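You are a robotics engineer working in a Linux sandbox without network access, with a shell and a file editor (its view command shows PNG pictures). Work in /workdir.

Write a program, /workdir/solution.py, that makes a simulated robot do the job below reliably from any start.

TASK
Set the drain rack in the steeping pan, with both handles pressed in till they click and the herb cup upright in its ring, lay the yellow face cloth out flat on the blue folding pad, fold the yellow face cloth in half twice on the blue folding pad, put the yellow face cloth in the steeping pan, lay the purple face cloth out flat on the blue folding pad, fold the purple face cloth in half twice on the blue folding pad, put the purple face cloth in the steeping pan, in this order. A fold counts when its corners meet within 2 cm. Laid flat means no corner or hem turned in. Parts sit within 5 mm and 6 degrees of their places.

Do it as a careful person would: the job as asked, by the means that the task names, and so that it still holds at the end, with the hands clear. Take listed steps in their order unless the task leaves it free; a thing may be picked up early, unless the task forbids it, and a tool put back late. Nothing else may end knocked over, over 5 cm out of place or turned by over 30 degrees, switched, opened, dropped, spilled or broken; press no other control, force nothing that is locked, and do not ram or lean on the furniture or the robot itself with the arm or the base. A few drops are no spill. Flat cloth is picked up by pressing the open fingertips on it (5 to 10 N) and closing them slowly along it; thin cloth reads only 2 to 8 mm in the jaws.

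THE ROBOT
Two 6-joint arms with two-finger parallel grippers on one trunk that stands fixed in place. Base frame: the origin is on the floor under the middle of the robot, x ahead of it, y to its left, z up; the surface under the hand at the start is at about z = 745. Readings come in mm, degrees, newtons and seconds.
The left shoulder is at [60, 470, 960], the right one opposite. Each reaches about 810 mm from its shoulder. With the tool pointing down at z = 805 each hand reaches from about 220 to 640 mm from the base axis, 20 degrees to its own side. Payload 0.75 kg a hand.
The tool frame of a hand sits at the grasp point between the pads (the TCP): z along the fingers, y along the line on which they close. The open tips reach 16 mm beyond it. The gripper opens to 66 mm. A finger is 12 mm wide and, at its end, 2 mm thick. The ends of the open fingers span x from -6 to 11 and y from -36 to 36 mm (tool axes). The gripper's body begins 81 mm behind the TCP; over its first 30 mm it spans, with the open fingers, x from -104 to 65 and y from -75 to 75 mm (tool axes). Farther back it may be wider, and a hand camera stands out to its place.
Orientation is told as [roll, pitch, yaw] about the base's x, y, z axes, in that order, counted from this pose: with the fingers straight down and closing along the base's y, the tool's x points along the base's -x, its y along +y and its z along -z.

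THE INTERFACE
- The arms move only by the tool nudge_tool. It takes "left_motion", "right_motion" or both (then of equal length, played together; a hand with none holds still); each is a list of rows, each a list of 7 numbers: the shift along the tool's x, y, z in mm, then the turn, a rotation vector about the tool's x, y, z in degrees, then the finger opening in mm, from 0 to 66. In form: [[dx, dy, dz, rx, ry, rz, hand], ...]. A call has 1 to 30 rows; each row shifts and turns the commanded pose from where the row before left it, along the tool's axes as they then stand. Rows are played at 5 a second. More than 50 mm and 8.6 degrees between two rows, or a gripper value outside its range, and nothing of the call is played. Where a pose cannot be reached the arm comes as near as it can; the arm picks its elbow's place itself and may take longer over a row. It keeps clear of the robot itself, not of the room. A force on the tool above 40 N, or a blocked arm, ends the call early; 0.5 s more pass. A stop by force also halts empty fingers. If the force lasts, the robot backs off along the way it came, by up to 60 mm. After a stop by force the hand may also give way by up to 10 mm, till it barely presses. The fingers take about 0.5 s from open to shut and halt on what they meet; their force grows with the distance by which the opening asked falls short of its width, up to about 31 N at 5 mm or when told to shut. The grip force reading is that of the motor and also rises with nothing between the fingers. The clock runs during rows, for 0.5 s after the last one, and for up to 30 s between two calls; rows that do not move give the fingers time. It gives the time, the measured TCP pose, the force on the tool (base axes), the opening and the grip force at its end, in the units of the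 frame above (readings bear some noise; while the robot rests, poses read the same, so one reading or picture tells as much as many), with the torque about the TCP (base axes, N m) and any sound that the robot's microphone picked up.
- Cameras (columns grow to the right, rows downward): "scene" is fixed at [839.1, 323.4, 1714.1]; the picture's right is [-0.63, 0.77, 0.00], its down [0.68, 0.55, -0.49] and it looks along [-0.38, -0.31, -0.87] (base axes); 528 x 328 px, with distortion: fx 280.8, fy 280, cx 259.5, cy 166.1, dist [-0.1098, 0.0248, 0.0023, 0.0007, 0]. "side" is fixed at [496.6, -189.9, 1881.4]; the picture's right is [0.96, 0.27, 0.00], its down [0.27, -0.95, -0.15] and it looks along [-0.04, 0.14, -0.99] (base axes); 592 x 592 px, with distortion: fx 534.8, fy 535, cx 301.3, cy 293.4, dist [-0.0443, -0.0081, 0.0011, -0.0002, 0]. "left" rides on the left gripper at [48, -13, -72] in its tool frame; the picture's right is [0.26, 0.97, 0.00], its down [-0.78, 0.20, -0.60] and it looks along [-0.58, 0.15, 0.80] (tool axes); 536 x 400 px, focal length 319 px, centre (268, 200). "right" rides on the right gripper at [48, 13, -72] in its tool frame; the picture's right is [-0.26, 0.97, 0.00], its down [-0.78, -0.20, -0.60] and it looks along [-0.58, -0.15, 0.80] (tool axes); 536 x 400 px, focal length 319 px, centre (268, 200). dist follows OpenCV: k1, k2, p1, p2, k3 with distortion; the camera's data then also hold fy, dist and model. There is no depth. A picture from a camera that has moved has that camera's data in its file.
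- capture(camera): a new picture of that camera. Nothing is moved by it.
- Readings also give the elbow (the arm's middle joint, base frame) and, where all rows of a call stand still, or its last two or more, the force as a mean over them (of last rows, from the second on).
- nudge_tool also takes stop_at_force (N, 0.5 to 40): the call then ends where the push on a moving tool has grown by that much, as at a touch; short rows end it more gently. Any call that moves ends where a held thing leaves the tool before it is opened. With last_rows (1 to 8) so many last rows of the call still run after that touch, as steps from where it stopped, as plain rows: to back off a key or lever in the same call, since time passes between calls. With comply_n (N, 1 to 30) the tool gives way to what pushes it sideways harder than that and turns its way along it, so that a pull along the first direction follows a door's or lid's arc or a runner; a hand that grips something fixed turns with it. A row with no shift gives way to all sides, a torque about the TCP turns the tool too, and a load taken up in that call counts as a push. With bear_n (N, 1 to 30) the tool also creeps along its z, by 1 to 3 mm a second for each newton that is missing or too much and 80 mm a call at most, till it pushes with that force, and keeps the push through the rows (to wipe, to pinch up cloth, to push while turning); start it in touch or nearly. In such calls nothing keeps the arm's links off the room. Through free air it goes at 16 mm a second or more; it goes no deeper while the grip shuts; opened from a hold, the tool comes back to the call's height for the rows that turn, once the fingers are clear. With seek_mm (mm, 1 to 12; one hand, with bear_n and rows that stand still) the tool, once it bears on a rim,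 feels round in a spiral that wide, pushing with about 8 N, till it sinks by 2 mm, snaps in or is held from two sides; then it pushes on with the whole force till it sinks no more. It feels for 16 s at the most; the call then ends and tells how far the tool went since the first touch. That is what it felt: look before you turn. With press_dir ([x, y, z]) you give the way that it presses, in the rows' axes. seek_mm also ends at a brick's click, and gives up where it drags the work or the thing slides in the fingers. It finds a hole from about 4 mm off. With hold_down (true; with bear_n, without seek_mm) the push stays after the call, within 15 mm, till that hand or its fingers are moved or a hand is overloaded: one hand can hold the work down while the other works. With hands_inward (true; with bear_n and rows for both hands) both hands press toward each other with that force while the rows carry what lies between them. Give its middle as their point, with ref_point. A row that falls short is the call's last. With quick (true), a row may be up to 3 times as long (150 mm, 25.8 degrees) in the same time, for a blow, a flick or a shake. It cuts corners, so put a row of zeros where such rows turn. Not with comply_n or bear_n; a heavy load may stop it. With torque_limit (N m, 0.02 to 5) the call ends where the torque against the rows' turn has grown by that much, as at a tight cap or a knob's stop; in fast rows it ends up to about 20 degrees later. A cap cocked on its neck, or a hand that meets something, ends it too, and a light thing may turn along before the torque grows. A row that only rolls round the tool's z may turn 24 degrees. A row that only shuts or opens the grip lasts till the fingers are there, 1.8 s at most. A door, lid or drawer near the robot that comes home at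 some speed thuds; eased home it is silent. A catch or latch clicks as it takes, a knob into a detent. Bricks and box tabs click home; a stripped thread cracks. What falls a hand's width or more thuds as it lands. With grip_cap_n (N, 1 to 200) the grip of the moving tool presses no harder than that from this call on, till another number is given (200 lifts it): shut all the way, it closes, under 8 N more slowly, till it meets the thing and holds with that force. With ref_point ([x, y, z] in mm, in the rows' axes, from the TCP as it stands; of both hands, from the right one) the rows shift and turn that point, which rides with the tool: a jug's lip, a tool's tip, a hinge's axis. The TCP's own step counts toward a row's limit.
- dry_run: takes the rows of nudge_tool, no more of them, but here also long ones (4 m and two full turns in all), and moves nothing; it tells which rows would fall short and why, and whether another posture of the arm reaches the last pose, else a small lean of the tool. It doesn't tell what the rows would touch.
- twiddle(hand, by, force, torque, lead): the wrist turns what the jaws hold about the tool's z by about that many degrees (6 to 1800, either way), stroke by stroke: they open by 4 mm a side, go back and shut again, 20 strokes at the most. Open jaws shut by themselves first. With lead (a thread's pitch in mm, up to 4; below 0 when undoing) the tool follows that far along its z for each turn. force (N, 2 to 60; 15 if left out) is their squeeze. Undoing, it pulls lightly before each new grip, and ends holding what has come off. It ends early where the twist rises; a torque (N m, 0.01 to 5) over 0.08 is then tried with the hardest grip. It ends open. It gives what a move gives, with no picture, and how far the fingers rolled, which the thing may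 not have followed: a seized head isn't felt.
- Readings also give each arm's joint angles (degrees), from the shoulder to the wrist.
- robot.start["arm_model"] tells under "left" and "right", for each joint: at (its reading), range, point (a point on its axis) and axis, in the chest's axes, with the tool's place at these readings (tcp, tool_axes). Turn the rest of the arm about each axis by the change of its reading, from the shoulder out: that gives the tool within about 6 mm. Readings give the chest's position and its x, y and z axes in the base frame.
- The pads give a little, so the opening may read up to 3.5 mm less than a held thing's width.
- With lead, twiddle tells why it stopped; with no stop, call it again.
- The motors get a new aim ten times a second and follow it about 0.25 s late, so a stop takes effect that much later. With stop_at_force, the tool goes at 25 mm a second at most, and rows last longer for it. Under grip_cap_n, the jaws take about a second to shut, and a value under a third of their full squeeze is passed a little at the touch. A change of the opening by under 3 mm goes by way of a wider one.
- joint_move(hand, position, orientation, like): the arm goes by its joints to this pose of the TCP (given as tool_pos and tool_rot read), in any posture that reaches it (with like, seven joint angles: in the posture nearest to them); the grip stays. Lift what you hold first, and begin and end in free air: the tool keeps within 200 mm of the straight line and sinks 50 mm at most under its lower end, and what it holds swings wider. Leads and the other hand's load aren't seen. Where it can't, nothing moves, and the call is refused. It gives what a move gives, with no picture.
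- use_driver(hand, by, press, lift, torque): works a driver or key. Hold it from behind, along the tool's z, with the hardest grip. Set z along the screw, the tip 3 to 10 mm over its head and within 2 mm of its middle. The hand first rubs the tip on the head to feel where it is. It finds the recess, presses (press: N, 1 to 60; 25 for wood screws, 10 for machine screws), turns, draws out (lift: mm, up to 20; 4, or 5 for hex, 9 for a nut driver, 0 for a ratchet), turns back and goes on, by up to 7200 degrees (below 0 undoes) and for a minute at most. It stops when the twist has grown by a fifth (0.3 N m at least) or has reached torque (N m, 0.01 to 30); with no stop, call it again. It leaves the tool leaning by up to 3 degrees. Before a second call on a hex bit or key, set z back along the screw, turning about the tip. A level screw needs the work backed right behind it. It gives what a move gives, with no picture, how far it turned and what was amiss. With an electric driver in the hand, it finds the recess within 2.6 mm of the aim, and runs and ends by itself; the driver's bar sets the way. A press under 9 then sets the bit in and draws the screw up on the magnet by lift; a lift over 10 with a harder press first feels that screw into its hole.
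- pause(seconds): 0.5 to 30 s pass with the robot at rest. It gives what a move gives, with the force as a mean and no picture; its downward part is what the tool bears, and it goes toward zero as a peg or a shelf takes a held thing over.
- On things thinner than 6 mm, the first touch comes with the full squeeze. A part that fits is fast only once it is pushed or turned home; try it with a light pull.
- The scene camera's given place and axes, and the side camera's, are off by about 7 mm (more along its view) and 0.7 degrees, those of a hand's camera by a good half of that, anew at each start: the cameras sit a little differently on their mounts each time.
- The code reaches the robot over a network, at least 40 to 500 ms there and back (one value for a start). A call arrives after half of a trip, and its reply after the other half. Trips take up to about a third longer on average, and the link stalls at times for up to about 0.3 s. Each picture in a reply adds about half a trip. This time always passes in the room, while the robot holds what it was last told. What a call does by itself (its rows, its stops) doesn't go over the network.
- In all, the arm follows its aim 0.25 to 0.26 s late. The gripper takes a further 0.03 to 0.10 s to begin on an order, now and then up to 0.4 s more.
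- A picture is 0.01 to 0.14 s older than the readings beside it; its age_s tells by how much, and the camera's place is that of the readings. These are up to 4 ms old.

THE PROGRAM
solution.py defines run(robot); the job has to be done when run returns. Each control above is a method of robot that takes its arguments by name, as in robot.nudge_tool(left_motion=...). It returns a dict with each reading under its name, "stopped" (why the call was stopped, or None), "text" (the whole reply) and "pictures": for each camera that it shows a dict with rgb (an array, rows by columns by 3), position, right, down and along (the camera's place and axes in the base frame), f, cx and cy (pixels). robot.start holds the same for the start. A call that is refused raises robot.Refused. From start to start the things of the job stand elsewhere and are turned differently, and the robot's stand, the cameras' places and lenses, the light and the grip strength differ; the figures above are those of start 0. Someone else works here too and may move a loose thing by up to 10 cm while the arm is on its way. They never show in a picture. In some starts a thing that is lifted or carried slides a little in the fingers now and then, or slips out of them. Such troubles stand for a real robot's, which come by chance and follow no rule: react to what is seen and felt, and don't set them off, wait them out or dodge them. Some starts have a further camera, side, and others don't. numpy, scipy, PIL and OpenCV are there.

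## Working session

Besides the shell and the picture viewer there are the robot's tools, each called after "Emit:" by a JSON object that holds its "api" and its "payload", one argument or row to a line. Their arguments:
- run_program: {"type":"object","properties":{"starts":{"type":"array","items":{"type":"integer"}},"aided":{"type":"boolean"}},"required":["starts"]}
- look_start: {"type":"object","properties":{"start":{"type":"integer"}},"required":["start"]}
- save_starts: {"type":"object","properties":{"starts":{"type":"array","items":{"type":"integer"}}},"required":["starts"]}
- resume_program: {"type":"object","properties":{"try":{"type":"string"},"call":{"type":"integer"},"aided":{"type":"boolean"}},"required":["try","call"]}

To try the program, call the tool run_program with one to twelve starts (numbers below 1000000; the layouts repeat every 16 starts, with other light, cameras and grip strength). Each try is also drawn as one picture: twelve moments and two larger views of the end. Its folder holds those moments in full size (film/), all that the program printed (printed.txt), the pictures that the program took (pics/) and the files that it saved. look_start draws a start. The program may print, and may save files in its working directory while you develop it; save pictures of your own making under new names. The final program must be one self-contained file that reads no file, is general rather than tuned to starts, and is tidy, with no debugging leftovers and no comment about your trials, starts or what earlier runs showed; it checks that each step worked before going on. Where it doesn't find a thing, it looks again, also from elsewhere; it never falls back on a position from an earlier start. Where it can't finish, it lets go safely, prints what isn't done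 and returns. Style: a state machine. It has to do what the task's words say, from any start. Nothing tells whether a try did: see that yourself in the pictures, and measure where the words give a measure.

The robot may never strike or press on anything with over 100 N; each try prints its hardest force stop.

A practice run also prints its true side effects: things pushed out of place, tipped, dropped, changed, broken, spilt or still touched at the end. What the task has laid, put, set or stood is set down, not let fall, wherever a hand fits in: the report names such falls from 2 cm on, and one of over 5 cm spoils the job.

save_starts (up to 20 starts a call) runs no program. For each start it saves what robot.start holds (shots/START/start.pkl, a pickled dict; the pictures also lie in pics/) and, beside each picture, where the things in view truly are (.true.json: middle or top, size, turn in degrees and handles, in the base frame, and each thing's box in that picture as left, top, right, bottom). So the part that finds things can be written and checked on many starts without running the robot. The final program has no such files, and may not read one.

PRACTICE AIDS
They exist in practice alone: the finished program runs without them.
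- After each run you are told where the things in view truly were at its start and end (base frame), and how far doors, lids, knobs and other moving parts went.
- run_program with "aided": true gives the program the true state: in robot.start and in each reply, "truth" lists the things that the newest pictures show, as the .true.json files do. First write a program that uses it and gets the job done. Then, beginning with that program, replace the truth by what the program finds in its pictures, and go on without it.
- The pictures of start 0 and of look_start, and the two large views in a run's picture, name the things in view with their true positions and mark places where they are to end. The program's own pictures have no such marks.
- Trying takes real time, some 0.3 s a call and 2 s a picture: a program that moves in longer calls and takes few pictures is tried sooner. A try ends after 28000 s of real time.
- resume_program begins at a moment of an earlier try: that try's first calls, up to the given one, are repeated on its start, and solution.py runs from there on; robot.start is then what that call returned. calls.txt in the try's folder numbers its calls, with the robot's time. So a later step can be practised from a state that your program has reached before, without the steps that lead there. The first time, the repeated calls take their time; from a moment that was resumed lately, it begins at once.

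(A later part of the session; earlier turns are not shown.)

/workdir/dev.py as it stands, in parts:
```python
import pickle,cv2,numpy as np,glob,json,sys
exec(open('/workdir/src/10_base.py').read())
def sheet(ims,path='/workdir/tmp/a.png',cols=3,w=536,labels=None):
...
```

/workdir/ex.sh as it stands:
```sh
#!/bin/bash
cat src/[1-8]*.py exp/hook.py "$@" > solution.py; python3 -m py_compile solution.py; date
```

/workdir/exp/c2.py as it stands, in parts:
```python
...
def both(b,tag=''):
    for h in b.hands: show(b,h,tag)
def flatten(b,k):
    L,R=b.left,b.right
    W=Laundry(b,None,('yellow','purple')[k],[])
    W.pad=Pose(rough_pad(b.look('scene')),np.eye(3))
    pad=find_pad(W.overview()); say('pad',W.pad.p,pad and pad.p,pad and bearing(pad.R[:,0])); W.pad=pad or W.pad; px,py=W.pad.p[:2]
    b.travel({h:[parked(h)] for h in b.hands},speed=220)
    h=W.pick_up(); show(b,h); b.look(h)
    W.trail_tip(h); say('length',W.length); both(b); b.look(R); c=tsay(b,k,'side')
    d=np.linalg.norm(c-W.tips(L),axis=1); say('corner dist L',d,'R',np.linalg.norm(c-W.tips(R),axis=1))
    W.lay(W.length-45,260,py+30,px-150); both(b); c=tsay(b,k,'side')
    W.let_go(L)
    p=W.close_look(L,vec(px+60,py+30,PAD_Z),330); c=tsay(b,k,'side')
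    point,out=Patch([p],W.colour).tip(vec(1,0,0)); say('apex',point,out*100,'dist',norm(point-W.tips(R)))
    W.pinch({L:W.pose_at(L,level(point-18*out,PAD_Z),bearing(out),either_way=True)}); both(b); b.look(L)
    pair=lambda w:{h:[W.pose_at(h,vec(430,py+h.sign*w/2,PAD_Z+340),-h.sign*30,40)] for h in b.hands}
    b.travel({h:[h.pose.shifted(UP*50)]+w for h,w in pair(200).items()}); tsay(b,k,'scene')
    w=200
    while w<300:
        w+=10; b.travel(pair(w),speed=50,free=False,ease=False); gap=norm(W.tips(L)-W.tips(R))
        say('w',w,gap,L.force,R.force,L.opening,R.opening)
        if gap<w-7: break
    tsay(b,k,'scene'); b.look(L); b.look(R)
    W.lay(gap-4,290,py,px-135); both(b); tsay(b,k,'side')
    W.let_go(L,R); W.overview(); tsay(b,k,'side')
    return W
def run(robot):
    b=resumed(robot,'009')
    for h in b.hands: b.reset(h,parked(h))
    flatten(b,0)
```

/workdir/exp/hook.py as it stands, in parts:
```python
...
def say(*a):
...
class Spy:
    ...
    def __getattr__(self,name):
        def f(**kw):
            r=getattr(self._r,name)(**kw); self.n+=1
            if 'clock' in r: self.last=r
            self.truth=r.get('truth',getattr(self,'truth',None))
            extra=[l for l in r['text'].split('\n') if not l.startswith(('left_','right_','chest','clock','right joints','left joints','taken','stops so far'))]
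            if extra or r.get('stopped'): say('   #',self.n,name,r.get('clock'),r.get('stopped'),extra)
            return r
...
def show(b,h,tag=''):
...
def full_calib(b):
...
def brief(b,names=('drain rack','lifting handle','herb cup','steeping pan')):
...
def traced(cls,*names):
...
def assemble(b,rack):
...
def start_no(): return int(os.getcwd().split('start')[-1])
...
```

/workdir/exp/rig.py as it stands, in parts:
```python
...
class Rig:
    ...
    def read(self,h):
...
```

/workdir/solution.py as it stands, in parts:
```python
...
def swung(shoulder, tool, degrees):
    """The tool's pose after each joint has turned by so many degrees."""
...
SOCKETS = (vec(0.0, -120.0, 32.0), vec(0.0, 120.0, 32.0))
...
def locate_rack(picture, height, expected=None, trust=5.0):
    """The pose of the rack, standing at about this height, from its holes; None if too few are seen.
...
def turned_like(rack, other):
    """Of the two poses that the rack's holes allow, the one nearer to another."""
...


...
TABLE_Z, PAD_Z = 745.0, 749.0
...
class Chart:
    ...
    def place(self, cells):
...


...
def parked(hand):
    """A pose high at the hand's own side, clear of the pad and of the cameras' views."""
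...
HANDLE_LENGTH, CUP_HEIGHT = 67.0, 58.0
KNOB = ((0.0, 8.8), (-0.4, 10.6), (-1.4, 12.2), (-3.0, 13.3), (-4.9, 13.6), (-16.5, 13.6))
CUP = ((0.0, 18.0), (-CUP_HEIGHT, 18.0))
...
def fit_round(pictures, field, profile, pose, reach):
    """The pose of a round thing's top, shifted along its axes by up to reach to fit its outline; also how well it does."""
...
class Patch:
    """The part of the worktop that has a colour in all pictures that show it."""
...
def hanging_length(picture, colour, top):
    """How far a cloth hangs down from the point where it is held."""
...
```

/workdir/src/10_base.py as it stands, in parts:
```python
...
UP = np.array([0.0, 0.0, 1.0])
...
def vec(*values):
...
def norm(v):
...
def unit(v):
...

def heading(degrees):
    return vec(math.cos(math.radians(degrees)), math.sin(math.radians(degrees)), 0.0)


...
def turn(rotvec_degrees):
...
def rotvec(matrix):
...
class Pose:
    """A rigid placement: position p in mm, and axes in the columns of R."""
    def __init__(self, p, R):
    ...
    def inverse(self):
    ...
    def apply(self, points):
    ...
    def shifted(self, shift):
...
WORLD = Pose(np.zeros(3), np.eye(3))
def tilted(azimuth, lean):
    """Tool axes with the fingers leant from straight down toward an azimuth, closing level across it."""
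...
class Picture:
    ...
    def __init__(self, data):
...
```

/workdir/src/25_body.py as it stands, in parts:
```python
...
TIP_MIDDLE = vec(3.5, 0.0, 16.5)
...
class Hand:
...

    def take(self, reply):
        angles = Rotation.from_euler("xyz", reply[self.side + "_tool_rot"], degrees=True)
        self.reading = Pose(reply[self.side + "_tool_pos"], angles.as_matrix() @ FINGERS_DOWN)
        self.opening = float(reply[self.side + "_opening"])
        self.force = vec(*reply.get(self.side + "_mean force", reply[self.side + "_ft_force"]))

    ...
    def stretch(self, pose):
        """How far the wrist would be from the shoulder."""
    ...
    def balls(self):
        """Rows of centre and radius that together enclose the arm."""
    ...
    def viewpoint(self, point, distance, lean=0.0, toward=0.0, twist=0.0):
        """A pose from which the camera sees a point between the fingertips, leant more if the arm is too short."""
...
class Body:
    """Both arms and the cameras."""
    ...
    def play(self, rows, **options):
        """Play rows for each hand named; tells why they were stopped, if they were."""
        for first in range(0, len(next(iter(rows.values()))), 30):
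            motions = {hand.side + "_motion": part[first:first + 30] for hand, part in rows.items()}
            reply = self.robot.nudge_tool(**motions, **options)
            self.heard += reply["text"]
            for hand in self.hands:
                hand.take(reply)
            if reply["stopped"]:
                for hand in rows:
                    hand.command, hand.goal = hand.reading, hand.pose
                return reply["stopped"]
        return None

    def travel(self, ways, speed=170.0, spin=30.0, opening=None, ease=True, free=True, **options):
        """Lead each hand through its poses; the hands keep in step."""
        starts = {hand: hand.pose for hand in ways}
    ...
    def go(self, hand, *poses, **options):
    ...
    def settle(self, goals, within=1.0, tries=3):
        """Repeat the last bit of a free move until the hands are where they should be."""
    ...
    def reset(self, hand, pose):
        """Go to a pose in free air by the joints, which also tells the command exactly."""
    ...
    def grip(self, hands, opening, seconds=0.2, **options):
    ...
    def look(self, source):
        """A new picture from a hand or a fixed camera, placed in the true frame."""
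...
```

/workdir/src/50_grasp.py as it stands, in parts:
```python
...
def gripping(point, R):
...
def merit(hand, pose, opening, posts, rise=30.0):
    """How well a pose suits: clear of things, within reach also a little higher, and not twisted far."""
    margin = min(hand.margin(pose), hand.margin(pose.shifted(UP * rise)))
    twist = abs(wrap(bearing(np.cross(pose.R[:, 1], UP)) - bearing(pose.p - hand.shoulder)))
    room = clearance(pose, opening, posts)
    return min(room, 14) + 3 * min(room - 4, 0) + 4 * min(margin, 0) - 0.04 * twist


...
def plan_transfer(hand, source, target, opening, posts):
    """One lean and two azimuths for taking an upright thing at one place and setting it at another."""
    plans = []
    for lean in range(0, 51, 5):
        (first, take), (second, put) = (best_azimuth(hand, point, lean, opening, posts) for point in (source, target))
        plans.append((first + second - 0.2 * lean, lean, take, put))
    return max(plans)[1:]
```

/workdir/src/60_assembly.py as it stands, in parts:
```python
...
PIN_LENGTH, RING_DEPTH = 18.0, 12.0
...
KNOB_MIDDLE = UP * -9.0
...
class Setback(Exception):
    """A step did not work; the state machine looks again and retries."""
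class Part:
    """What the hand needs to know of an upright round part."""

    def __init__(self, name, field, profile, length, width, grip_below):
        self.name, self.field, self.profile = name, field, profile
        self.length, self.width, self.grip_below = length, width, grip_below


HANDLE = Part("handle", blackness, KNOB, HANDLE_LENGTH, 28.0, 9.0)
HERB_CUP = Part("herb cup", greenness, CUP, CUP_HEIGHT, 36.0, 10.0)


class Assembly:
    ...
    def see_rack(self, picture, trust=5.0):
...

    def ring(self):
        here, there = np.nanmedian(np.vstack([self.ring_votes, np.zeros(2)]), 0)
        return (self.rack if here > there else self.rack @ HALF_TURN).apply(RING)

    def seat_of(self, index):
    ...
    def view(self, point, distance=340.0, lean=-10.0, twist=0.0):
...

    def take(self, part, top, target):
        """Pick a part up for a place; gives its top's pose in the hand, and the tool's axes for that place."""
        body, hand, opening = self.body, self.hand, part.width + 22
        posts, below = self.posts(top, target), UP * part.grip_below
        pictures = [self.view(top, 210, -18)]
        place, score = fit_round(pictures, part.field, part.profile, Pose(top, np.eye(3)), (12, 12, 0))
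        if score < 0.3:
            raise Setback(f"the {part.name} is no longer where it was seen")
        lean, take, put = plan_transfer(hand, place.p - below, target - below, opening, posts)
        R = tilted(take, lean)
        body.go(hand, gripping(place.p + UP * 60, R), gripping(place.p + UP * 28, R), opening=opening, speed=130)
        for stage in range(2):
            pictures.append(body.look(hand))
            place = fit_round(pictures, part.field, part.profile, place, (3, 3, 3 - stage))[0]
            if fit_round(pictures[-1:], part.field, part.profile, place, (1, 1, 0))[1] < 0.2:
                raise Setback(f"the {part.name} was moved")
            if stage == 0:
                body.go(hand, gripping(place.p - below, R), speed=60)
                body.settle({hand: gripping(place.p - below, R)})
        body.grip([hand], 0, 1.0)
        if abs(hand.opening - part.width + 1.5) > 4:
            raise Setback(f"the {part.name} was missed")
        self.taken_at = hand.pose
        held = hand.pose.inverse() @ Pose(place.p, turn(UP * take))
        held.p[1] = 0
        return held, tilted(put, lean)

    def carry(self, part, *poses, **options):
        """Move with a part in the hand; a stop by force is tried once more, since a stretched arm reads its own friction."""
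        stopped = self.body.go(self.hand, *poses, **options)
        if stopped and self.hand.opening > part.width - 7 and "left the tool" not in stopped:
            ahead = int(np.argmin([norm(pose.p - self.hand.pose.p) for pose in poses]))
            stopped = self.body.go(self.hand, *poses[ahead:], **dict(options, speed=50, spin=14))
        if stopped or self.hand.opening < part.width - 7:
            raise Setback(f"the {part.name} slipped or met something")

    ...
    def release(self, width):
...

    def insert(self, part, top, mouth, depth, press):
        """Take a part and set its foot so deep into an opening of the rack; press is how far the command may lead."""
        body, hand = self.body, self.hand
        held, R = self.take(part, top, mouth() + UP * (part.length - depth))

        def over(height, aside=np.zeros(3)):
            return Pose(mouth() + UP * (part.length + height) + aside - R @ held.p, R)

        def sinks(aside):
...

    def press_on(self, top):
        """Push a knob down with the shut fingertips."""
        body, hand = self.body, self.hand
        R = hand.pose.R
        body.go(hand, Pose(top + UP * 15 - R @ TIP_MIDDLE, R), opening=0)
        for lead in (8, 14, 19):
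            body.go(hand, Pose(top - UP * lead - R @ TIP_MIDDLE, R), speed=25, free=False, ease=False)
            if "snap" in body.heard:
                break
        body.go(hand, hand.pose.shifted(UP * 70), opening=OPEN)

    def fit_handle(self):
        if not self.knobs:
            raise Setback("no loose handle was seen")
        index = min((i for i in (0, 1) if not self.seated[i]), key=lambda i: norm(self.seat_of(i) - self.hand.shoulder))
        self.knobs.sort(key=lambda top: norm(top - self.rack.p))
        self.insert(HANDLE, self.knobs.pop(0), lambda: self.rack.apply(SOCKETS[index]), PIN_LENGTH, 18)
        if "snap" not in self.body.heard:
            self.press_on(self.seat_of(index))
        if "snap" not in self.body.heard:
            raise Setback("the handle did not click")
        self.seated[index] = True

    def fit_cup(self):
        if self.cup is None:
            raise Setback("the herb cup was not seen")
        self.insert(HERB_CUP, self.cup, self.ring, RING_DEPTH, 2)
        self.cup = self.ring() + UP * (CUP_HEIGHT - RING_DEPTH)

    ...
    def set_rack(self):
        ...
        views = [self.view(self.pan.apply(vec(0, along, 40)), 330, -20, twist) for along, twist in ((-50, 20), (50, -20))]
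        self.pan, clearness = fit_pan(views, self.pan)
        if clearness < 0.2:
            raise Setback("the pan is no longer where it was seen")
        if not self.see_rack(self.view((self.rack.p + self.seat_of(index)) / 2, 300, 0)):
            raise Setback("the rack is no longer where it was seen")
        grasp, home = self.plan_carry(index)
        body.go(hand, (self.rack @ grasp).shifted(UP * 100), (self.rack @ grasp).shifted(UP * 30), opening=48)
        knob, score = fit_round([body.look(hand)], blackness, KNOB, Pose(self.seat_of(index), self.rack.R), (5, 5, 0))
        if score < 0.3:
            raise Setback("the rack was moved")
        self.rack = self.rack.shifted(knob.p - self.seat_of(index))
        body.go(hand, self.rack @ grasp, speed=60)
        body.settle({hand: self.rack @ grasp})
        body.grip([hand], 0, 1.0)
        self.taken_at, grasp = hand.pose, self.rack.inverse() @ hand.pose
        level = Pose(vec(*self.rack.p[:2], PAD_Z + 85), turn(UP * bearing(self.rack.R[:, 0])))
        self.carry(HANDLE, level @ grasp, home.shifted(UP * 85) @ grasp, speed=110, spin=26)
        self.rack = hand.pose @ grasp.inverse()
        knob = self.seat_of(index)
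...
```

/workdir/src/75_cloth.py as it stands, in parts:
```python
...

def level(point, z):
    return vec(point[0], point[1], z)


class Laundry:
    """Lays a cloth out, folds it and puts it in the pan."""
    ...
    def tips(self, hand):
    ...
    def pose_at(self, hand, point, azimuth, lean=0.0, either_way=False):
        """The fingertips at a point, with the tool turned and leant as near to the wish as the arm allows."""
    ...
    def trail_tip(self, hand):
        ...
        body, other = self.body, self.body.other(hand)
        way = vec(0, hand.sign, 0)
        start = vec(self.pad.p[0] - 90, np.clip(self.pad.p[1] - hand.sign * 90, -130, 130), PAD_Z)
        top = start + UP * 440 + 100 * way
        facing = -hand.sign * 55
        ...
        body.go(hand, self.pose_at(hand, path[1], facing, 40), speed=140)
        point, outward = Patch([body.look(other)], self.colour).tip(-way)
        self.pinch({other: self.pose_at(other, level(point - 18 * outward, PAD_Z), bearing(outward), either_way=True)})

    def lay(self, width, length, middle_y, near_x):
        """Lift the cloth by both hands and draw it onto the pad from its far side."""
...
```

```bash
cd /workdir; python3 - <<'E'
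p='/workdir/src/25_body.py'; s=open(p).read()
s=s.replace('''                hand.take(reply)
            if reply["stopped"]:
                for hand in rows:
                    hand.command, hand.goal = hand.reading, hand.pose
                return reply["stopped"]
''','''                hand.take(reply)
                if hand.side + " hand out of reach" in reply["text"]:
                    hand.command = swung(hand.shoulder, hand.reading, hand.droop + 0.5 * hand.friction * hand.way)
                    hand.goal = hand.pose
            if reply["stopped"]:
                for hand in rows:
                    hand.command, hand.goal = hand.reading, hand.pose
                return reply["stopped"]
''')
open(p,'w').write(s)

p='/workdir/src/50_grasp.py'; s=open(p).read()
s=s.replace('''    return min(room, 14) + 3 * min(room - 4, 0) + 4 * min(margin, 0) - 0.04 * twist
''','''    strain = max(hand.stretch(pose.shifted(UP * rise)) - 540, 0)
    return min(room, 14) + 3 * min(room - 4, 0) + 4 * min(margin, 0) - 0.04 * twist - 0.15 * strain
''')
s=s.replace("first + second - 0.2 * lean","first + second - 0.3 * abs(lean - 15)")
open(p,'w').write(s)

p='/workdir/src/60_assembly.py'; s=open(p).read()
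a=s.index('PECKS = '); b=s.index('DIP = ')
s=s[:a]+'''CARRY_Z = 852.0
PECKS = np.array([(0, 0), (0, 0), (0, 2), (0, -2), (2.5, 0), (-2.5, 0), (2.5, 2.5), (-2.5, -2.5), (2.5, -2.5), (-2.5, 2.5),
                  (5, 0), (-5, 0)]) @ np.eye(2, 3)
'''+s[b:]
s=s.replace('''    def __init__(self, name, field, profile, length, width, grip_below):
        self.name, self.field, self.profile = name, field, profile
        self.length, self.width, self.grip_below = length, width, grip_below


HANDLE = Part("handle", blackness, KNOB, HANDLE_LENGTH, 28.0, 9.0)
HERB_CUP = Part("herb cup", greenness, CUP, CUP_HEIGHT, 36.0, 10.0)
''','''    def __init__(self, name, field, profiles, length, width, depth, press):
        self.name, self.field, self.profiles = name, field, profiles
        self.length, self.width, self.depth, self.press = length, width, depth, press

    def fit(self, pictures, top, reach):
        """The place of its top when it stands upright near a place, and how clearly it shows."""
        pose, score = fit_round([(picture, WORLD) for picture in pictures], self.field, self.profiles[:1],
                                Pose(top, np.eye(3)), (*reach, 0, 0))
        return pose.p, score

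    def in_hand(self, pictures, held):
        """Its pose in the hand: the one given, unless the pictures show that it has slid or swung."""
        views = [(picture, picture.tool) for picture in pictures]
        same = fit_round(views, self.field, self.profiles, held, (1.5, 1, 1.5, 1.5, 2))[1]
        other, score = fit_round(views, self.field, self.profiles, held, (8, 1.5, 10, 2, 45))
        return other if score > 1.15 * same + 0.02 else held


HANDLE = Part("handle", blackness, (KNOB, *SHANK), HANDLE_LENGTH, 28.0, PIN_LENGTH, 18.0)
HERB_CUP = Part("herb cup", greenness, (CUP,), CUP_HEIGHT, 36.0, RING_DEPTH, 2.0)
''')
a=s.index('    def take(self'); b=s.index('    def carry(self')
s=s[:a]+'''    def take(self, part, top, target):
        """Pick a part up for a place; gives its top's pose in the hand, and the azimuth for that place."""
        body, hand, opening = self.body, self.hand, part.width + 22
        posts = self.posts(top, target)
        pictures = [self.view(top, 210, -18)]
        top, score = part.fit(pictures, top, (12, 12, 0))
        if score < 0.3:
            raise Setback(f"the {part.name} is no longer where it was seen")
        lean, take, put = plan_transfer(hand, top + KNOB_MIDDLE, target + KNOB_MIDDLE, opening, posts)
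        R = tilted(take, lean)
        body.go(hand, gripping(top + UP * 60, R), gripping(top + UP * 28, R), opening=opening, speed=130)
        for stage in range(2):
            pictures.append(body.look(hand))
            top = part.fit(pictures, top, (3, 3, 3.5 - stage))[0]
            if part.fit(pictures[-1:], top, (1, 1, 0))[1] < 0.2:
                raise Setback(f"the {part.name} was moved")
            if stage == 0:
                body.go(hand, gripping(top + KNOB_MIDDLE, R), speed=60)
                body.settle({hand: gripping(top + KNOB_MIDDLE, R)})
        body.grip([hand], 0, 1.0)
        if abs(hand.opening - part.width + 1.5) > 4:
            raise Setback(f"the {part.name} was missed")
        self.taken_at = hand.pose
        held = hand.pose.inverse() @ Pose(top, turn(UP * take))
        held.p[1] = 0
        return held, put

'''+s[b:]
a=s.index('    def insert(self'); b=s.index('    def press_on(self')
s=s[:a]+'''    def insert(self, part, top, mouth):
        """Take a part and set its foot into an opening of the rack."""
        body, hand = self.body, self.hand
        held, azimuth = self.take(part, top, mouth() + UP * (part.length - part.depth))

        def over(height, aside=np.zeros(3)):
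            upright = Pose(mouth() + UP * (part.length + height), turn(UP * azimuth))
            return upright.shifted(upright.R @ aside) @ held.inverse()

        def sunk():
            return over(0).p[2] - hand.pose.p[2]

        def lookout():
            sight = hand.mount.p + 330 * unit(TIP_MIDDLE - hand.mount.p)
            point = self.rack.p - over(0).R @ sight
            return Pose(level(point, max(point[2], over(CARRY_Z - mouth()[2]).p[2])), over(0).R)

        self.carry(part, Pose(level(hand.pose.p, lookout().p[2]), hand.pose.R), lookout(), speed=130)
        pictures = [body.look(hand)]
        self.see_rack(pictures[0])
        self.carry(part, over(CARRY_Z - mouth()[2]), over(25), speed=110)
        body.heard = ""
        for aside in PECKS:
            pictures = [pictures[-1], body.look(hand)]
            if not self.rack_stays(pictures[-1]):
                raise Setback("the rack was moved")
            held = part.in_hand(pictures, held)
            self.carry(part, over(8, aside), speed=60, spin=14)
            body.settle({hand: over(8, aside)})
            body.go(hand, over(-10, aside), speed=18, free=False, ease=False)
            if 1.8 < sunk() < 6:
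                body.go(hand, *[over(-11, aside + vec(0, side, 0)) for side in (2, -2, 0)], speed=8, free=False, ease=False)
            if sunk() >= 6:
                break
            self.carry(part, over(40), speed=60)
            pictures.append(body.look(hand))
            self.carry(part, over(18), speed=60)
        else:
            raise Setback(f"the {part.name} did not find its hole")
        for lead in np.arange(min(part.press, 6), part.press + 1, 4):
            body.go(hand, over(-part.depth - lead, aside), speed=25, free=False, ease=False)
            if "snap" in body.heard:
                break
        body.go(hand, hand.pose, free=False)
        self.release(part.width)

'''+s[b:]
s=s.replace("lambda: self.rack.apply(SOCKETS[index]), PIN_LENGTH, 18)","lambda: self.rack.apply(SOCKETS[index]))")
s=s.replace("self.ring, RING_DEPTH, 2)","self.ring)")
s=s.replace('''    def ring(self):''','''    def rack_stays(self, picture):
        """False if the holes that a near picture shows are not where the rack was seen."""
        seen = locate_rack(picture, self.rack.p[2], self.rack, 1000)
        return seen is None or np.abs(turned_like(seen, self.rack).apply(SOCKETS) - self.rack.apply(SOCKETS)).max(1).min() < 4

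    def ring(self):''')
s=s.replace('''        knob, score = fit_round([body.look(hand)], blackness, KNOB, Pose(self.seat_of(index), self.rack.R), (5, 5, 0))''','''        knob, score = HANDLE.fit([body.look(hand)], self.seat_of(index), (5, 5, 0))''')
s=s.replace("self.rack.shifted(knob.p - self.seat_of(index))","self.rack.shifted(knob - self.seat_of(index))")
open(p,'w').write(s)

p='/workdir/src/10_base.py'; s=open(p).read()
s=s.replace('''def heading(''','''def level(point, z):
    return vec(point[0], point[1], z)


def heading(''')
open(p,'w').write(s)

p='/workdir/src/75_cloth.py'; s=open(p).read()
s=s.replace('''def level(point, z):
    return vec(point[0], point[1], z)


''','')
a=s.index('        start = vec(self.pad.p[0] - 90'); b=s.index('        point, outward = Patch([body.look(other)]')
s=s[:a]+'''        spot = vec(self.pad.p[0] - 90, np.clip(self.pad.p[1] + 15 - hand.sign * 25, -60, 60), PAD_Z)
        start, top, facing = spot - 120 * way, spot + UP * 440, -hand.sign * 55
        up = self.pose_at(hand, level(self.tips(hand), 1000), facing, 30)
        body.travel({hand: [hand.pose.shifted(UP * 60), up, self.pose_at(hand, top, facing, 50)],
                     other: [other.viewpoint(top - UP * 250, 480, 38)]}, speed=220, spin=36)
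        length = self.length = hanging_length(body.look(other), self.colour, self.tips(hand))
        low = max(length - 150, 30)
        path = [start + UP * (length + 25), spot + UP * (low + 10) + way * (length - low - 40), spot + UP * low + way * (length - low + 25)]
        body.go(hand, *[self.pose_at(hand, point, facing, 45) for point in path], speed=150)
        body.go(other, other.viewpoint(spot + 20 * way, 260, 0), speed=220, spin=36)
'''+s[b:]
open(p,'w').write(s)
p='/workdir/exp/hook.py'; s=open(p).read()
s+='''
def gap(b):
    A,B=b.left.balls(),b.right.balls()
    return float((np.linalg.norm(A[:,None,:3]-B[None,:,:3],axis=2)-A[:,None,3]-B[None,:,3]).min())
def quiet_assembly(robot):
    traced(Assembly,'survey','fit_handle','set_rack','fit_cup')
    f=Part.in_hand
    def g(self,P,held):
        r=f(self,P,held)
        if r is not held: d=held.inverse()@r; say('   slid',d.p,rotvec(d.R))
        return r
    Part.in_hand=g
    b=Body(Spy(robot)); rack=full_calib(b); A=assemble(b,rack); A.view(A.pan.p); brief(b)
    for h in b.hands: b.reset(h,parked(h))
    say('ASSEMBLED',b.robot.n)
    return b,A
'''
s=s.replace("if not l.startswith(('left_'","if l!=r.get('stopped') and not l.startswith(('left_'")
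open(p,'w').write(s)
p='/workdir/exp/c2.py'; s=open(p).read()
a=s.index('def run(robot)')
s=s[:a]+'''def run(robot):
    b,A=quiet_assembly(robot)
    flatten(b,int(start_no()%4==3))
'''
s=s.replace("gap=norm(","apart=norm(").replace("w,gap,L","w,apart,L").replace("if gap<w-7","if apart<w-7").replace("W.lay(gap-4","W.lay(apart-4")
s=s.replace("    for h in b.hands: show(b,h,tag)","    for h in b.hands: show(b,h,tag)\n    say('gap',gap(b))")
open(p,'w').write(s)
E
./ex.sh exp/c2.py; python3 -m pyflakes solution.py 2>/dev/null | head
```

```text
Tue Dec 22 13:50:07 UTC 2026
```

Emit:
{"api": "run_program", "payload": {
  "starts": [1,3,4,5,6,7,8,9],
  "aided": true
}}

```text
start 1: the program crashed; ended at 277 s after 170 calls; force stops 0; side effects: none; picture: runs/012_start1/film.png
truly, at the start (base frame, mm): drain rack middle [525.0, -59.0, 765.0], turned 135.0 degrees; herb cup middle [299.0, -431.0, 774.0], turned -85.0 degrees; lifting handle middle [352.0, -553.0, 778.0], turned 76.0 degrees; lifting handle middle [313.0, -21.0, 782.0], turned -112.0 degrees; face cloth middle [333.0, 266.0, 768.0], its own corners [[323.0, 336.0, 748.0], [282.0, 244.0, 748.0], [408.0, 188.0, 748.0], [339.0, 369.0, 763.0]], 25% lying open; blue folding pad top [445.0, -45.0, 749.0], turned 90.0 degrees; pan top [495.0, -380.0, 749.0], turned -90.0 degrees; face cloth middle [550.0, 310.0, 767.0], its own corners [[584.0, 310.0, 749.0], [512.0, 231.0, 748.0], [556.0, 407.0, 777.0], [545.0, 449.0, 751.0]], 26% lying open; steeping pan middle [495.0, -380.0, 770.0], turned -90.0 degrees
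truly, at the end (base frame, mm): drain rack middle [496.0, -380.0, 765.0], turned 90.0 degrees; herb cup middle [612.0, -314.0, 787.0], turned -12.0 degrees; lifting handle middle [616.0, -380.0, 797.0], turned 88.0 degrees; lifting handle middle [376.0, -380.0, 797.0], turned -177.0 degrees; face cloth middle [330.0, 90.0, 764.0], its own corners [[407.0, 171.0, 749.0], [290.0, -64.0, 767.0], [420.0, 166.0, 748.0], [295.0, 142.0, 777.0]], 32% lying open; blue folding pad top [445.0, -45.0, 749.0], turned 90.0 degrees; pan top [498.0, -380.0, 749.0], turned 90.0 degrees; face cloth middle [550.0, 310.0, 767.0], its own corners [[584.0, 310.0, 749.0], [512.0, 231.0, 748.0], [556.0, 407.0, 777.0], [545.0, 449.0, 751.0]], 26% lying open; steeping pan middle [498.0, -380.0, 770.0], turned -90.0 degrees
Traceback (most recent call last):
  File "solution.py", line 1542, in run
    flatten(b,int(start_no()%4==3))
    ~~~~~~~^^^^^^^^^^^^^^^^^^^^^^^^
  File "solution.py", line 1527, in flatten
    point,out=Patch([p],W.colour).tip(vec(1,0,0)); say('apex',point,out*100,'dist',norm(point-W.tips(R)))
              ~~~~~~~~~~~~~~~~~~~~~~~^^^^^^^^^^^^
  File "solution.py", line 1265, in tip
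    point = self.rim[np.argmax(self.rim @ direction)]
                     ~~~~~~~~~^^^^^^^^^^^^^^^^^^^^^^
ValueError: attempt to get argmax of an empty sequence

start 3: the program crashed; ended at 326 s after 163 calls; force stops 0; side effects: none; picture: runs/012_start3/film.png
truly, at the start (base frame, mm): drain rack middle [528.0, -43.0, 765.0], turned 170.0 degrees; herb cup middle [307.0, -530.0, 774.0], turned -162.0 degrees; lifting handle middle [338.0, -245.0, 782.0], turned 118.0 degrees; lifting handle middle [365.0, -59.0, 782.0], turned 112.0 degrees; face cloth middle [376.0, 252.0, 770.0], its own corners [[358.0, 321.0, 748.0], [312.0, 230.0, 750.0], [461.0, 172.0, 748.0], [334.0, 346.0, 763.0]], 23% lying open; blue folding pad top [445.0, -95.0, 749.0], turned 90.0 degrees; pan top [495.0, -430.0, 749.0], turned -90.0 degrees; face cloth middle [582.0, 292.0, 768.0], its own corners [[616.0, 292.0, 748.0], [555.0, 207.0, 751.0], [561.0, 385.0, 776.0], [568.0, 432.0, 752.0]], 25% lying open; steeping pan middle [495.0, -430.0, 770.0], turned -90.0 degrees
truly, at the end (base frame, mm): drain rack middle [497.0, -430.0, 765.0], turned 90.0 degrees; herb cup middle [613.0, -363.0, 787.0], turned 152.0 degrees; lifting handle middle [617.0, -429.0, 797.0], turned 82.0 degrees; lifting handle middle [377.0, -430.0, 797.0], turned 10.0 degrees; face cloth middle [376.0, 252.0, 770.0], its own corners [[358.0, 321.0, 748.0], [312.0, 230.0, 750.0], [461.0, 172.0, 748.0], [334.0, 346.0, 763.0]], 23% lying open; blue folding pad top [445.0, -95.0, 749.0], turned 90.0 degrees; pan top [496.0, -430.0, 749.0], turned 90.0 degrees; face cloth middle [585.0, 294.0, 768.0], its own corners [[617.0, 292.0, 748.0], [555.0, 207.0, 749.0], [576.0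, 389.0, 773.0], [574.0, 436.0, 751.0]], 25% lying open; steeping pan middle [496.0, -430.0, 770.0], turned -90.0 degrees
Traceback (most recent call last):
  File "solution.py", line 1542, in run
    flatten(b,int(start_no()%4==3))
    ~~~~~~~^^^^^^^^^^^^^^^^^^^^^^^^
  File "solution.py", line 1527, in flatten
    point,out=Patch([p],W.colour).tip(vec(1,0,0)); say('apex',point,out*100,'dist',norm(point-W.tips(R)))
              ~~~~~~~~~~~~~~~~~~~~~~~^^^^^^^^^^^^
  File "solution.py", line 1265, in tip
    point = self.rim[np.argmax(self.rim @ direction)]
                     ~~~~~~~~~^^^^^^^^^^^^^^^^^^^^^^
ValueError: attempt to get argmax of an empty sequence

start 4: the program ran to its end; ended at 275 s after 174 calls; force stops 2, the hardest at 40 N; side effects: none; picture: runs/012_start4/film.png
truly, at the start (base frame, mm): drain rack middle [541.0, 38.0, 763.0], turned 91.0 degrees; herb cup middle [281.0, -345.0, 774.0], turned 6.0 degrees; lifting handle middle [325.0, -45.0, 782.0], turned 17.0 degrees; lifting handle middle [394.0, -106.0, 782.0], turned 43.0 degrees; face cloth middle [352.0, 362.0, 770.0], its own corners [[312.0, 420.0, 748.0], [305.0, 315.0, 748.0], [450.0, 307.0, 748.0], [314.0, 449.0, 779.0]], 27% lying open; blue folding pad top [445.0, 55.0, 749.0], turned 90.0 degrees; pan top [495.0, -280.0, 749.0], turned -90.0 degrees; face cloth middle [589.0, 467.0, 766.0], its own corners [[614.0, 469.0, 748.0], [577.0, 385.0, 783.0], [679.0, 531.0, 748.0], [572.0, 582.0, 748.0]], 33% lying open; steeping pan middle [495.0, -280.0, 770.0], turned -90.0 degrees
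truly, at the end (base frame, mm): drain rack middle [498.0, -281.0, 765.0], turned 90.0 degrees; herb cup middle [614.0, -214.0, 787.0], turned -20.0 degrees; lifting handle middle [618.0, -280.0, 797.0], turned -22.0 degrees; lifting handle middle [378.0, -281.0, 797.0], turned 48.0 degrees; face cloth middle [378.0, 33.0, 760.0], its own corners [[541.0, 61.0, 759.0], [285.0, 149.0, 766.0], [359.0, 71.0, 762.0], [472.0, 49.0, 752.0]], 49% lying open; blue folding pad top [445.0, 55.0, 749.0], turned 90.0 degrees; pan top [498.0, -279.0, 749.0], turned 90.0 degrees; face cloth middle [589.0, 467.0, 766.0], its own corners [[614.0, 469.0, 748.0], [577.0, 385.0, 783.0], [679.0, 531.0, 748.0], [572.0, 582.0, 748.0]], 33% lying open; steeping pan middle [498.0, -279.0, 770.0], turned -90.0 degrees

start 5: the program ran to its end; ended at 294 s after 181 calls; force stops 0; side effects: none; picture: runs/012_start5/film.png
truly, at the start (base frame, mm): drain rack middle [495.0, -19.0, 765.0], turned -170.0 degrees; herb cup middle [335.0, -359.0, 774.0], turned 25.0 degrees; lifting handle middle [438.0, -505.0, 778.0], turned -41.0 degrees; lifting handle middle [319.0, -211.0, 778.0], turned 40.0 degrees; face cloth middle [377.0, 390.0, 770.0], its own corners [[334.0, 445.0, 748.0], [365.0, 339.0, 748.0], [476.0, 351.0, 751.0], [317.0, 459.0, 752.0]], 26% lying open; blue folding pad top [495.0, 5.0, 749.0], turned 90.0 degrees; pan top [545.0, -330.0, 749.0], turned -90.0 degrees; face cloth middle [692.0, 393.0, 765.0], its own corners [[720.0, 381.0, 748.0], [682.0, 299.0, 784.0], [776.0, 481.0, 748.0], [682.0, 503.0, 748.0]], 34% lying open
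truly, at the end (base frame, mm): drain rack middle [544.0, -329.0, 765.0], turned 89.0 degrees; herb cup middle [661.0, -264.0, 787.0], turned 20.0 degrees; lifting handle middle [664.0, -330.0, 797.0], turned -53.0 degrees; lifting handle middle [424.0, -328.0, 797.0], turned -68.0 degrees; face cloth middle [386.0, 8.0, 763.0], its own corners [[355.0, 166.0, 785.0], [450.0, -74.0, 753.0], [392.0, 21.0, 775.0], [519.0, 27.0, 754.0]], 39% lying open; blue folding pad top [495.0, 5.0, 749.0], turned 90.0 degrees; pan top [546.0, -329.0, 749.0], turned 90.0 degrees; face cloth middle [692.0, 393.0, 765.0], its own corners [[720.0, 381.0, 748.0], [682.0, 299.0, 784.0], [776.0, 481.0, 748.0], [682.0, 503.0, 748.0]], 34% lying open; steeping pan middle [546.0, -329.0, 770.0], turned -90.0 degrees

start 6: the program ran to its end; ended at 370 s after 194 calls; force stops 0; side effects: none; picture: runs/012_start6/film.png
truly, at the start (base frame, mm): drain rack middle [514.0, 58.0, 765.0], turned 53.0 degrees; herb cup middle [340.0, -361.0, 774.0], turned -153.0 degrees; lifting handle middle [316.0, -169.0, 782.0], turned 50.0 degrees; lifting handle middle [431.0, -162.0, 782.0], turned 131.0 degrees; face cloth middle [421.0, 380.0, 768.0], its own corners [[400.0, 448.0, 748.0], [368.0, 348.0, 748.0], [508.0, 316.0, 748.0], [401.0, 476.0, 766.0]], 26% lying open; blue folding pad top [495.0, 5.0, 749.0], turned 90.0 degrees; pan top [545.0, -330.0, 749.0], turned -90.0 degrees; face cloth middle [614.0, 414.0, 764.0], its own corners [[645.0, 408.0, 748.0], [569.0, 334.0, 748.0], [660.0, 512.0, 771.0], [641.0, 532.0, 748.0]], 27% lying open; steeping pan middle [545.0, -330.0, 770.0], turned -90.0 degrees
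truly, at the end (base frame, mm): drain rack middle [547.0, -332.0, 765.0], turned 90.0 degrees; herb cup middle [664.0, -266.0, 787.0], turned -97.0 degrees; lifting handle middle [667.0, -332.0, 797.0], turned -17.0 degrees; lifting handle middle [427.0, -331.0, 797.0], turned 157.0 degrees; face cloth middle [443.0, 35.0, 752.0], its own corners [[286.0, 142.0, 749.0], [323.0, -115.0, 760.0], [593.0, -87.0, 752.0], [551.0, 188.0, 756.0]], 96% lying open; blue folding pad top [495.0, 5.0, 749.0], turned 90.0 degrees; pan top [547.0, -330.0, 749.0], turned 90.0 degrees; face cloth middle [614.0, 414.0, 764.0], its own corners [[645.0, 408.0, 748.0], [569.0, 334.0, 748.0], [660.0, 512.0, 771.0], [641.0, 532.0, 748.0]], 27% lying open; steeping pan middle [547.0, -330.0, 770.0], turned -90.0 degrees

start 7: the program ran to its end; ended at 280 s after 183 calls; force stops 0; side effects: none; picture: runs/012_start7/film.png
truly, at the start (base frame, mm): drain rack middle [542.0, 1.0, 765.0], turned -56.0 degrees; herb cup middle [356.0, -447.0, 774.0], turned 145.0 degrees; lifting handle middle [340.0, -242.0, 781.0], turned -90.0 degrees; lifting handle middle [300.0, -358.0, 778.0], turned -45.0 degrees; face cloth middle [395.0, 323.0, 771.0], its own corners [[347.0, 375.0, 748.0], [371.0, 263.0, 748.0], [494.0, 292.0, 750.0], [338.0, 397.0, 757.0]], 25% lying open; blue folding pad top [495.0, 5.0, 749.0], turned 90.0 degrees; pan top [545.0, -330.0, 749.0], turned -90.0 degrees; face cloth middle [654.0, 362.0, 767.0], its own corners [[685.0, 355.0, 748.0], [606.0, 286.0, 748.0], [660.0, 458.0, 774.0], [672.0, 504.0, 748.0]], 26% lying open; steeping pan middle [545.0, -330.0, 770.0], turned -90.0 degrees
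truly, at the end (base frame, mm): drain rack middle [545.0, -331.0, 765.0], turned -90.0 degrees; herb cup middle [429.0, -397.0, 787.0], turned 142.0 degrees; lifting handle middle [425.0, -331.0, 797.0], turned -117.0 degrees; lifting handle middle [665.0, -331.0, 797.0], turned -97.0 degrees; face cloth middle [395.0, 323.0, 771.0], its own corners [[347.0, 375.0, 748.0], [371.0, 263.0, 748.0], [494.0, 292.0, 750.0], [338.0, 397.0, 757.0]], 25% lying open; blue folding pad top [495.0, 5.0, 749.0], turned 90.0 degrees; pan top [547.0, -330.0, 749.0], turned -90.0 degrees; face cloth middle [382.0, 26.0, 758.0], its own corners [[517.0, -12.0, 752.0], [357.0, -151.0, 761.0], [479.0, 74.0, 752.0], [348.0, 111.0, 799.0]], 49% lying open; steeping pan middle [547.0, -330.0, 770.0], turned -90.0 degrees

start 8: the program ran to its end; ended at 278 s after 181 calls; force stops 2, the hardest at 40 N; side effects: none; picture: runs/012_start8/film.png
truly, at the start (base frame, mm): drain rack middle [463.0, 12.0, 765.0], turned 60.0 degrees; herb cup middle [293.0, -409.0, 774.0], turned 89.0 degrees; lifting handle middle [401.0, -191.0, 782.0], turned -95.0 degrees; lifting handle middle [306.0, -200.0, 782.0], turned -43.0 degrees; face cloth middle [339.0, 313.0, 770.0], its own corners [[289.0, 364.0, 748.0], [301.0, 255.0, 748.0], [436.0, 289.0, 748.0], [285.0, 394.0, 771.0]], 26% lying open; blue folding pad top [445.0, -45.0, 749.0], turned 90.0 degrees; pan top [495.0, -380.0, 749.0], turned -90.0 degrees; face cloth middle [634.0, 342.0, 767.0], its own corners [[657.0, 325.0, 748.0], [570.0, 283.0, 753.0], [753.0, 373.0, 748.0], [680.0, 447.0, 748.0]], 32% lying open; steeping pan middle [495.0, -380.0, 770.0], turned -90.0 degrees
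truly, at the end (base frame, mm): drain rack middle [499.0, -381.0, 765.0], turned 90.0 degrees; herb cup middle [615.0, -315.0, 787.0], turned 91.0 degrees; lifting handle middle [379.0, -381.0, 797.0], turned -64.0 degrees; lifting handle middle [619.0, -381.0, 797.0], turned -81.0 degrees; face cloth middle [416.0, -33.0, 755.0], its own corners [[396.0, 24.0, 757.0], [361.0, -119.0, 757.0], [491.0, -199.0, 754.0], [584.0, 59.0, 757.0]], 79% lying open; blue folding pad top [445.0, -45.0, 749.0], turned 90.0 degrees; pan top [497.0, -380.0, 749.0], turned 90.0 degrees; face cloth middle [634.0, 342.0, 767.0], its own corners [[657.0, 325.0, 748.0], [570.0, 283.0, 753.0], [753.0, 373.0, 748.0], [680.0, 447.0, 748.0]], 32% lying open; steeping pan middle [497.0, -380.0, 770.0], turned -90.0 degrees

start 9: the program ran to its end; ended at 392 s after 249 calls; force stops 0; side effects: none; picture: runs/012_start9/film.png
truly, at the start (base frame, mm): drain rack middle [571.0, 18.0, 765.0], turned 62.0 degrees; herb cup middle [338.0, -388.0, 774.0], turned 169.0 degrees; lifting handle middle [314.0, -289.0, 778.0], turned 95.0 degrees; lifting handle middle [348.0, -80.0, 782.0], turned -83.0 degrees; face cloth middle [391.0, 384.0, 770.0], its own corners [[364.0, 448.0, 748.0], [351.0, 344.0, 748.0], [475.0, 318.0, 749.0], [362.0, 477.0, 775.0]], 25% lying open; blue folding pad top [495.0, 5.0, 749.0], turned 90.0 degrees; pan top [545.0, -330.0, 749.0], turned -90.0 degrees; face cloth middle [653.0, 368.0, 765.0], its own corners [[678.0, 359.0, 748.0], [592.0, 303.0, 763.0], [766.0, 412.0, 748.0], [663.0, 517.0, 748.0]], 37% lying open; steeping pan middle [545.0, -330.0, 770.0], turned -90.0 degrees
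truly, at the end (base frame, mm): drain rack middle [556.0, -328.0, 765.0], turned 89.0 degrees; herb cup middle [673.0, -264.0, 787.0], turned 169.0 degrees; lifting handle middle [676.0, -330.0, 797.0], turned 32.0 degrees; lifting handle middle [436.0, -327.0, 797.0], turned -27.0 degrees; face cloth middle [547.0, -130.0, 759.0], its own corners [[593.0, -115.0, 766.0], [347.0, -149.0, 752.0], [556.0, -133.0, 752.0], [619.0, -104.0, 752.0]], 56% lying open; blue folding pad top [495.0, 5.0, 749.0], turned 90.0 degrees; pan top [554.0, -328.0, 749.0], turned 89.0 degrees; face cloth middle [653.0, 368.0, 765.0], its own corners [[678.0, 359.0, 748.0], [592.0, 303.0, 763.0], [766.0, 412.0, 748.0], [663.0, 517.0, 748.0]], 37% lying open; steeping pan middle [554.0, -328.0, 770.0], turned -91.0 degrees
```

```bash
cd /workdir; ls; wc -l src/* exp/*; ls tries 2>/dev/null | tail -12
```

```text
__pycache__
dev.py
dv.py
ex.sh
exp
lg
pics
py
runs
shots
solution.py
src
start0
tmp
  117 src/10_base.py
   54 src/20_kin.py
  215 src/25_body.py
  153 src/30_rack_vision.py
   75 src/35_colour.py
  106 src/40_calib.py
  170 src/45_parts.py
   46 src/50_grasp.py
  287 src/60_assembly.py
   66 src/70_cloth_vision.py
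  104 src/75_cloth.py
   31 exp/c1.py
   32 exp/c2.py
   29 exp/e1.py
   19 exp/e2.py
   16 exp/e3.py
   41 exp/e4.py
   12 exp/e5.py
  117 exp/hook.py
   59 exp/rig.py
 1749 total
```

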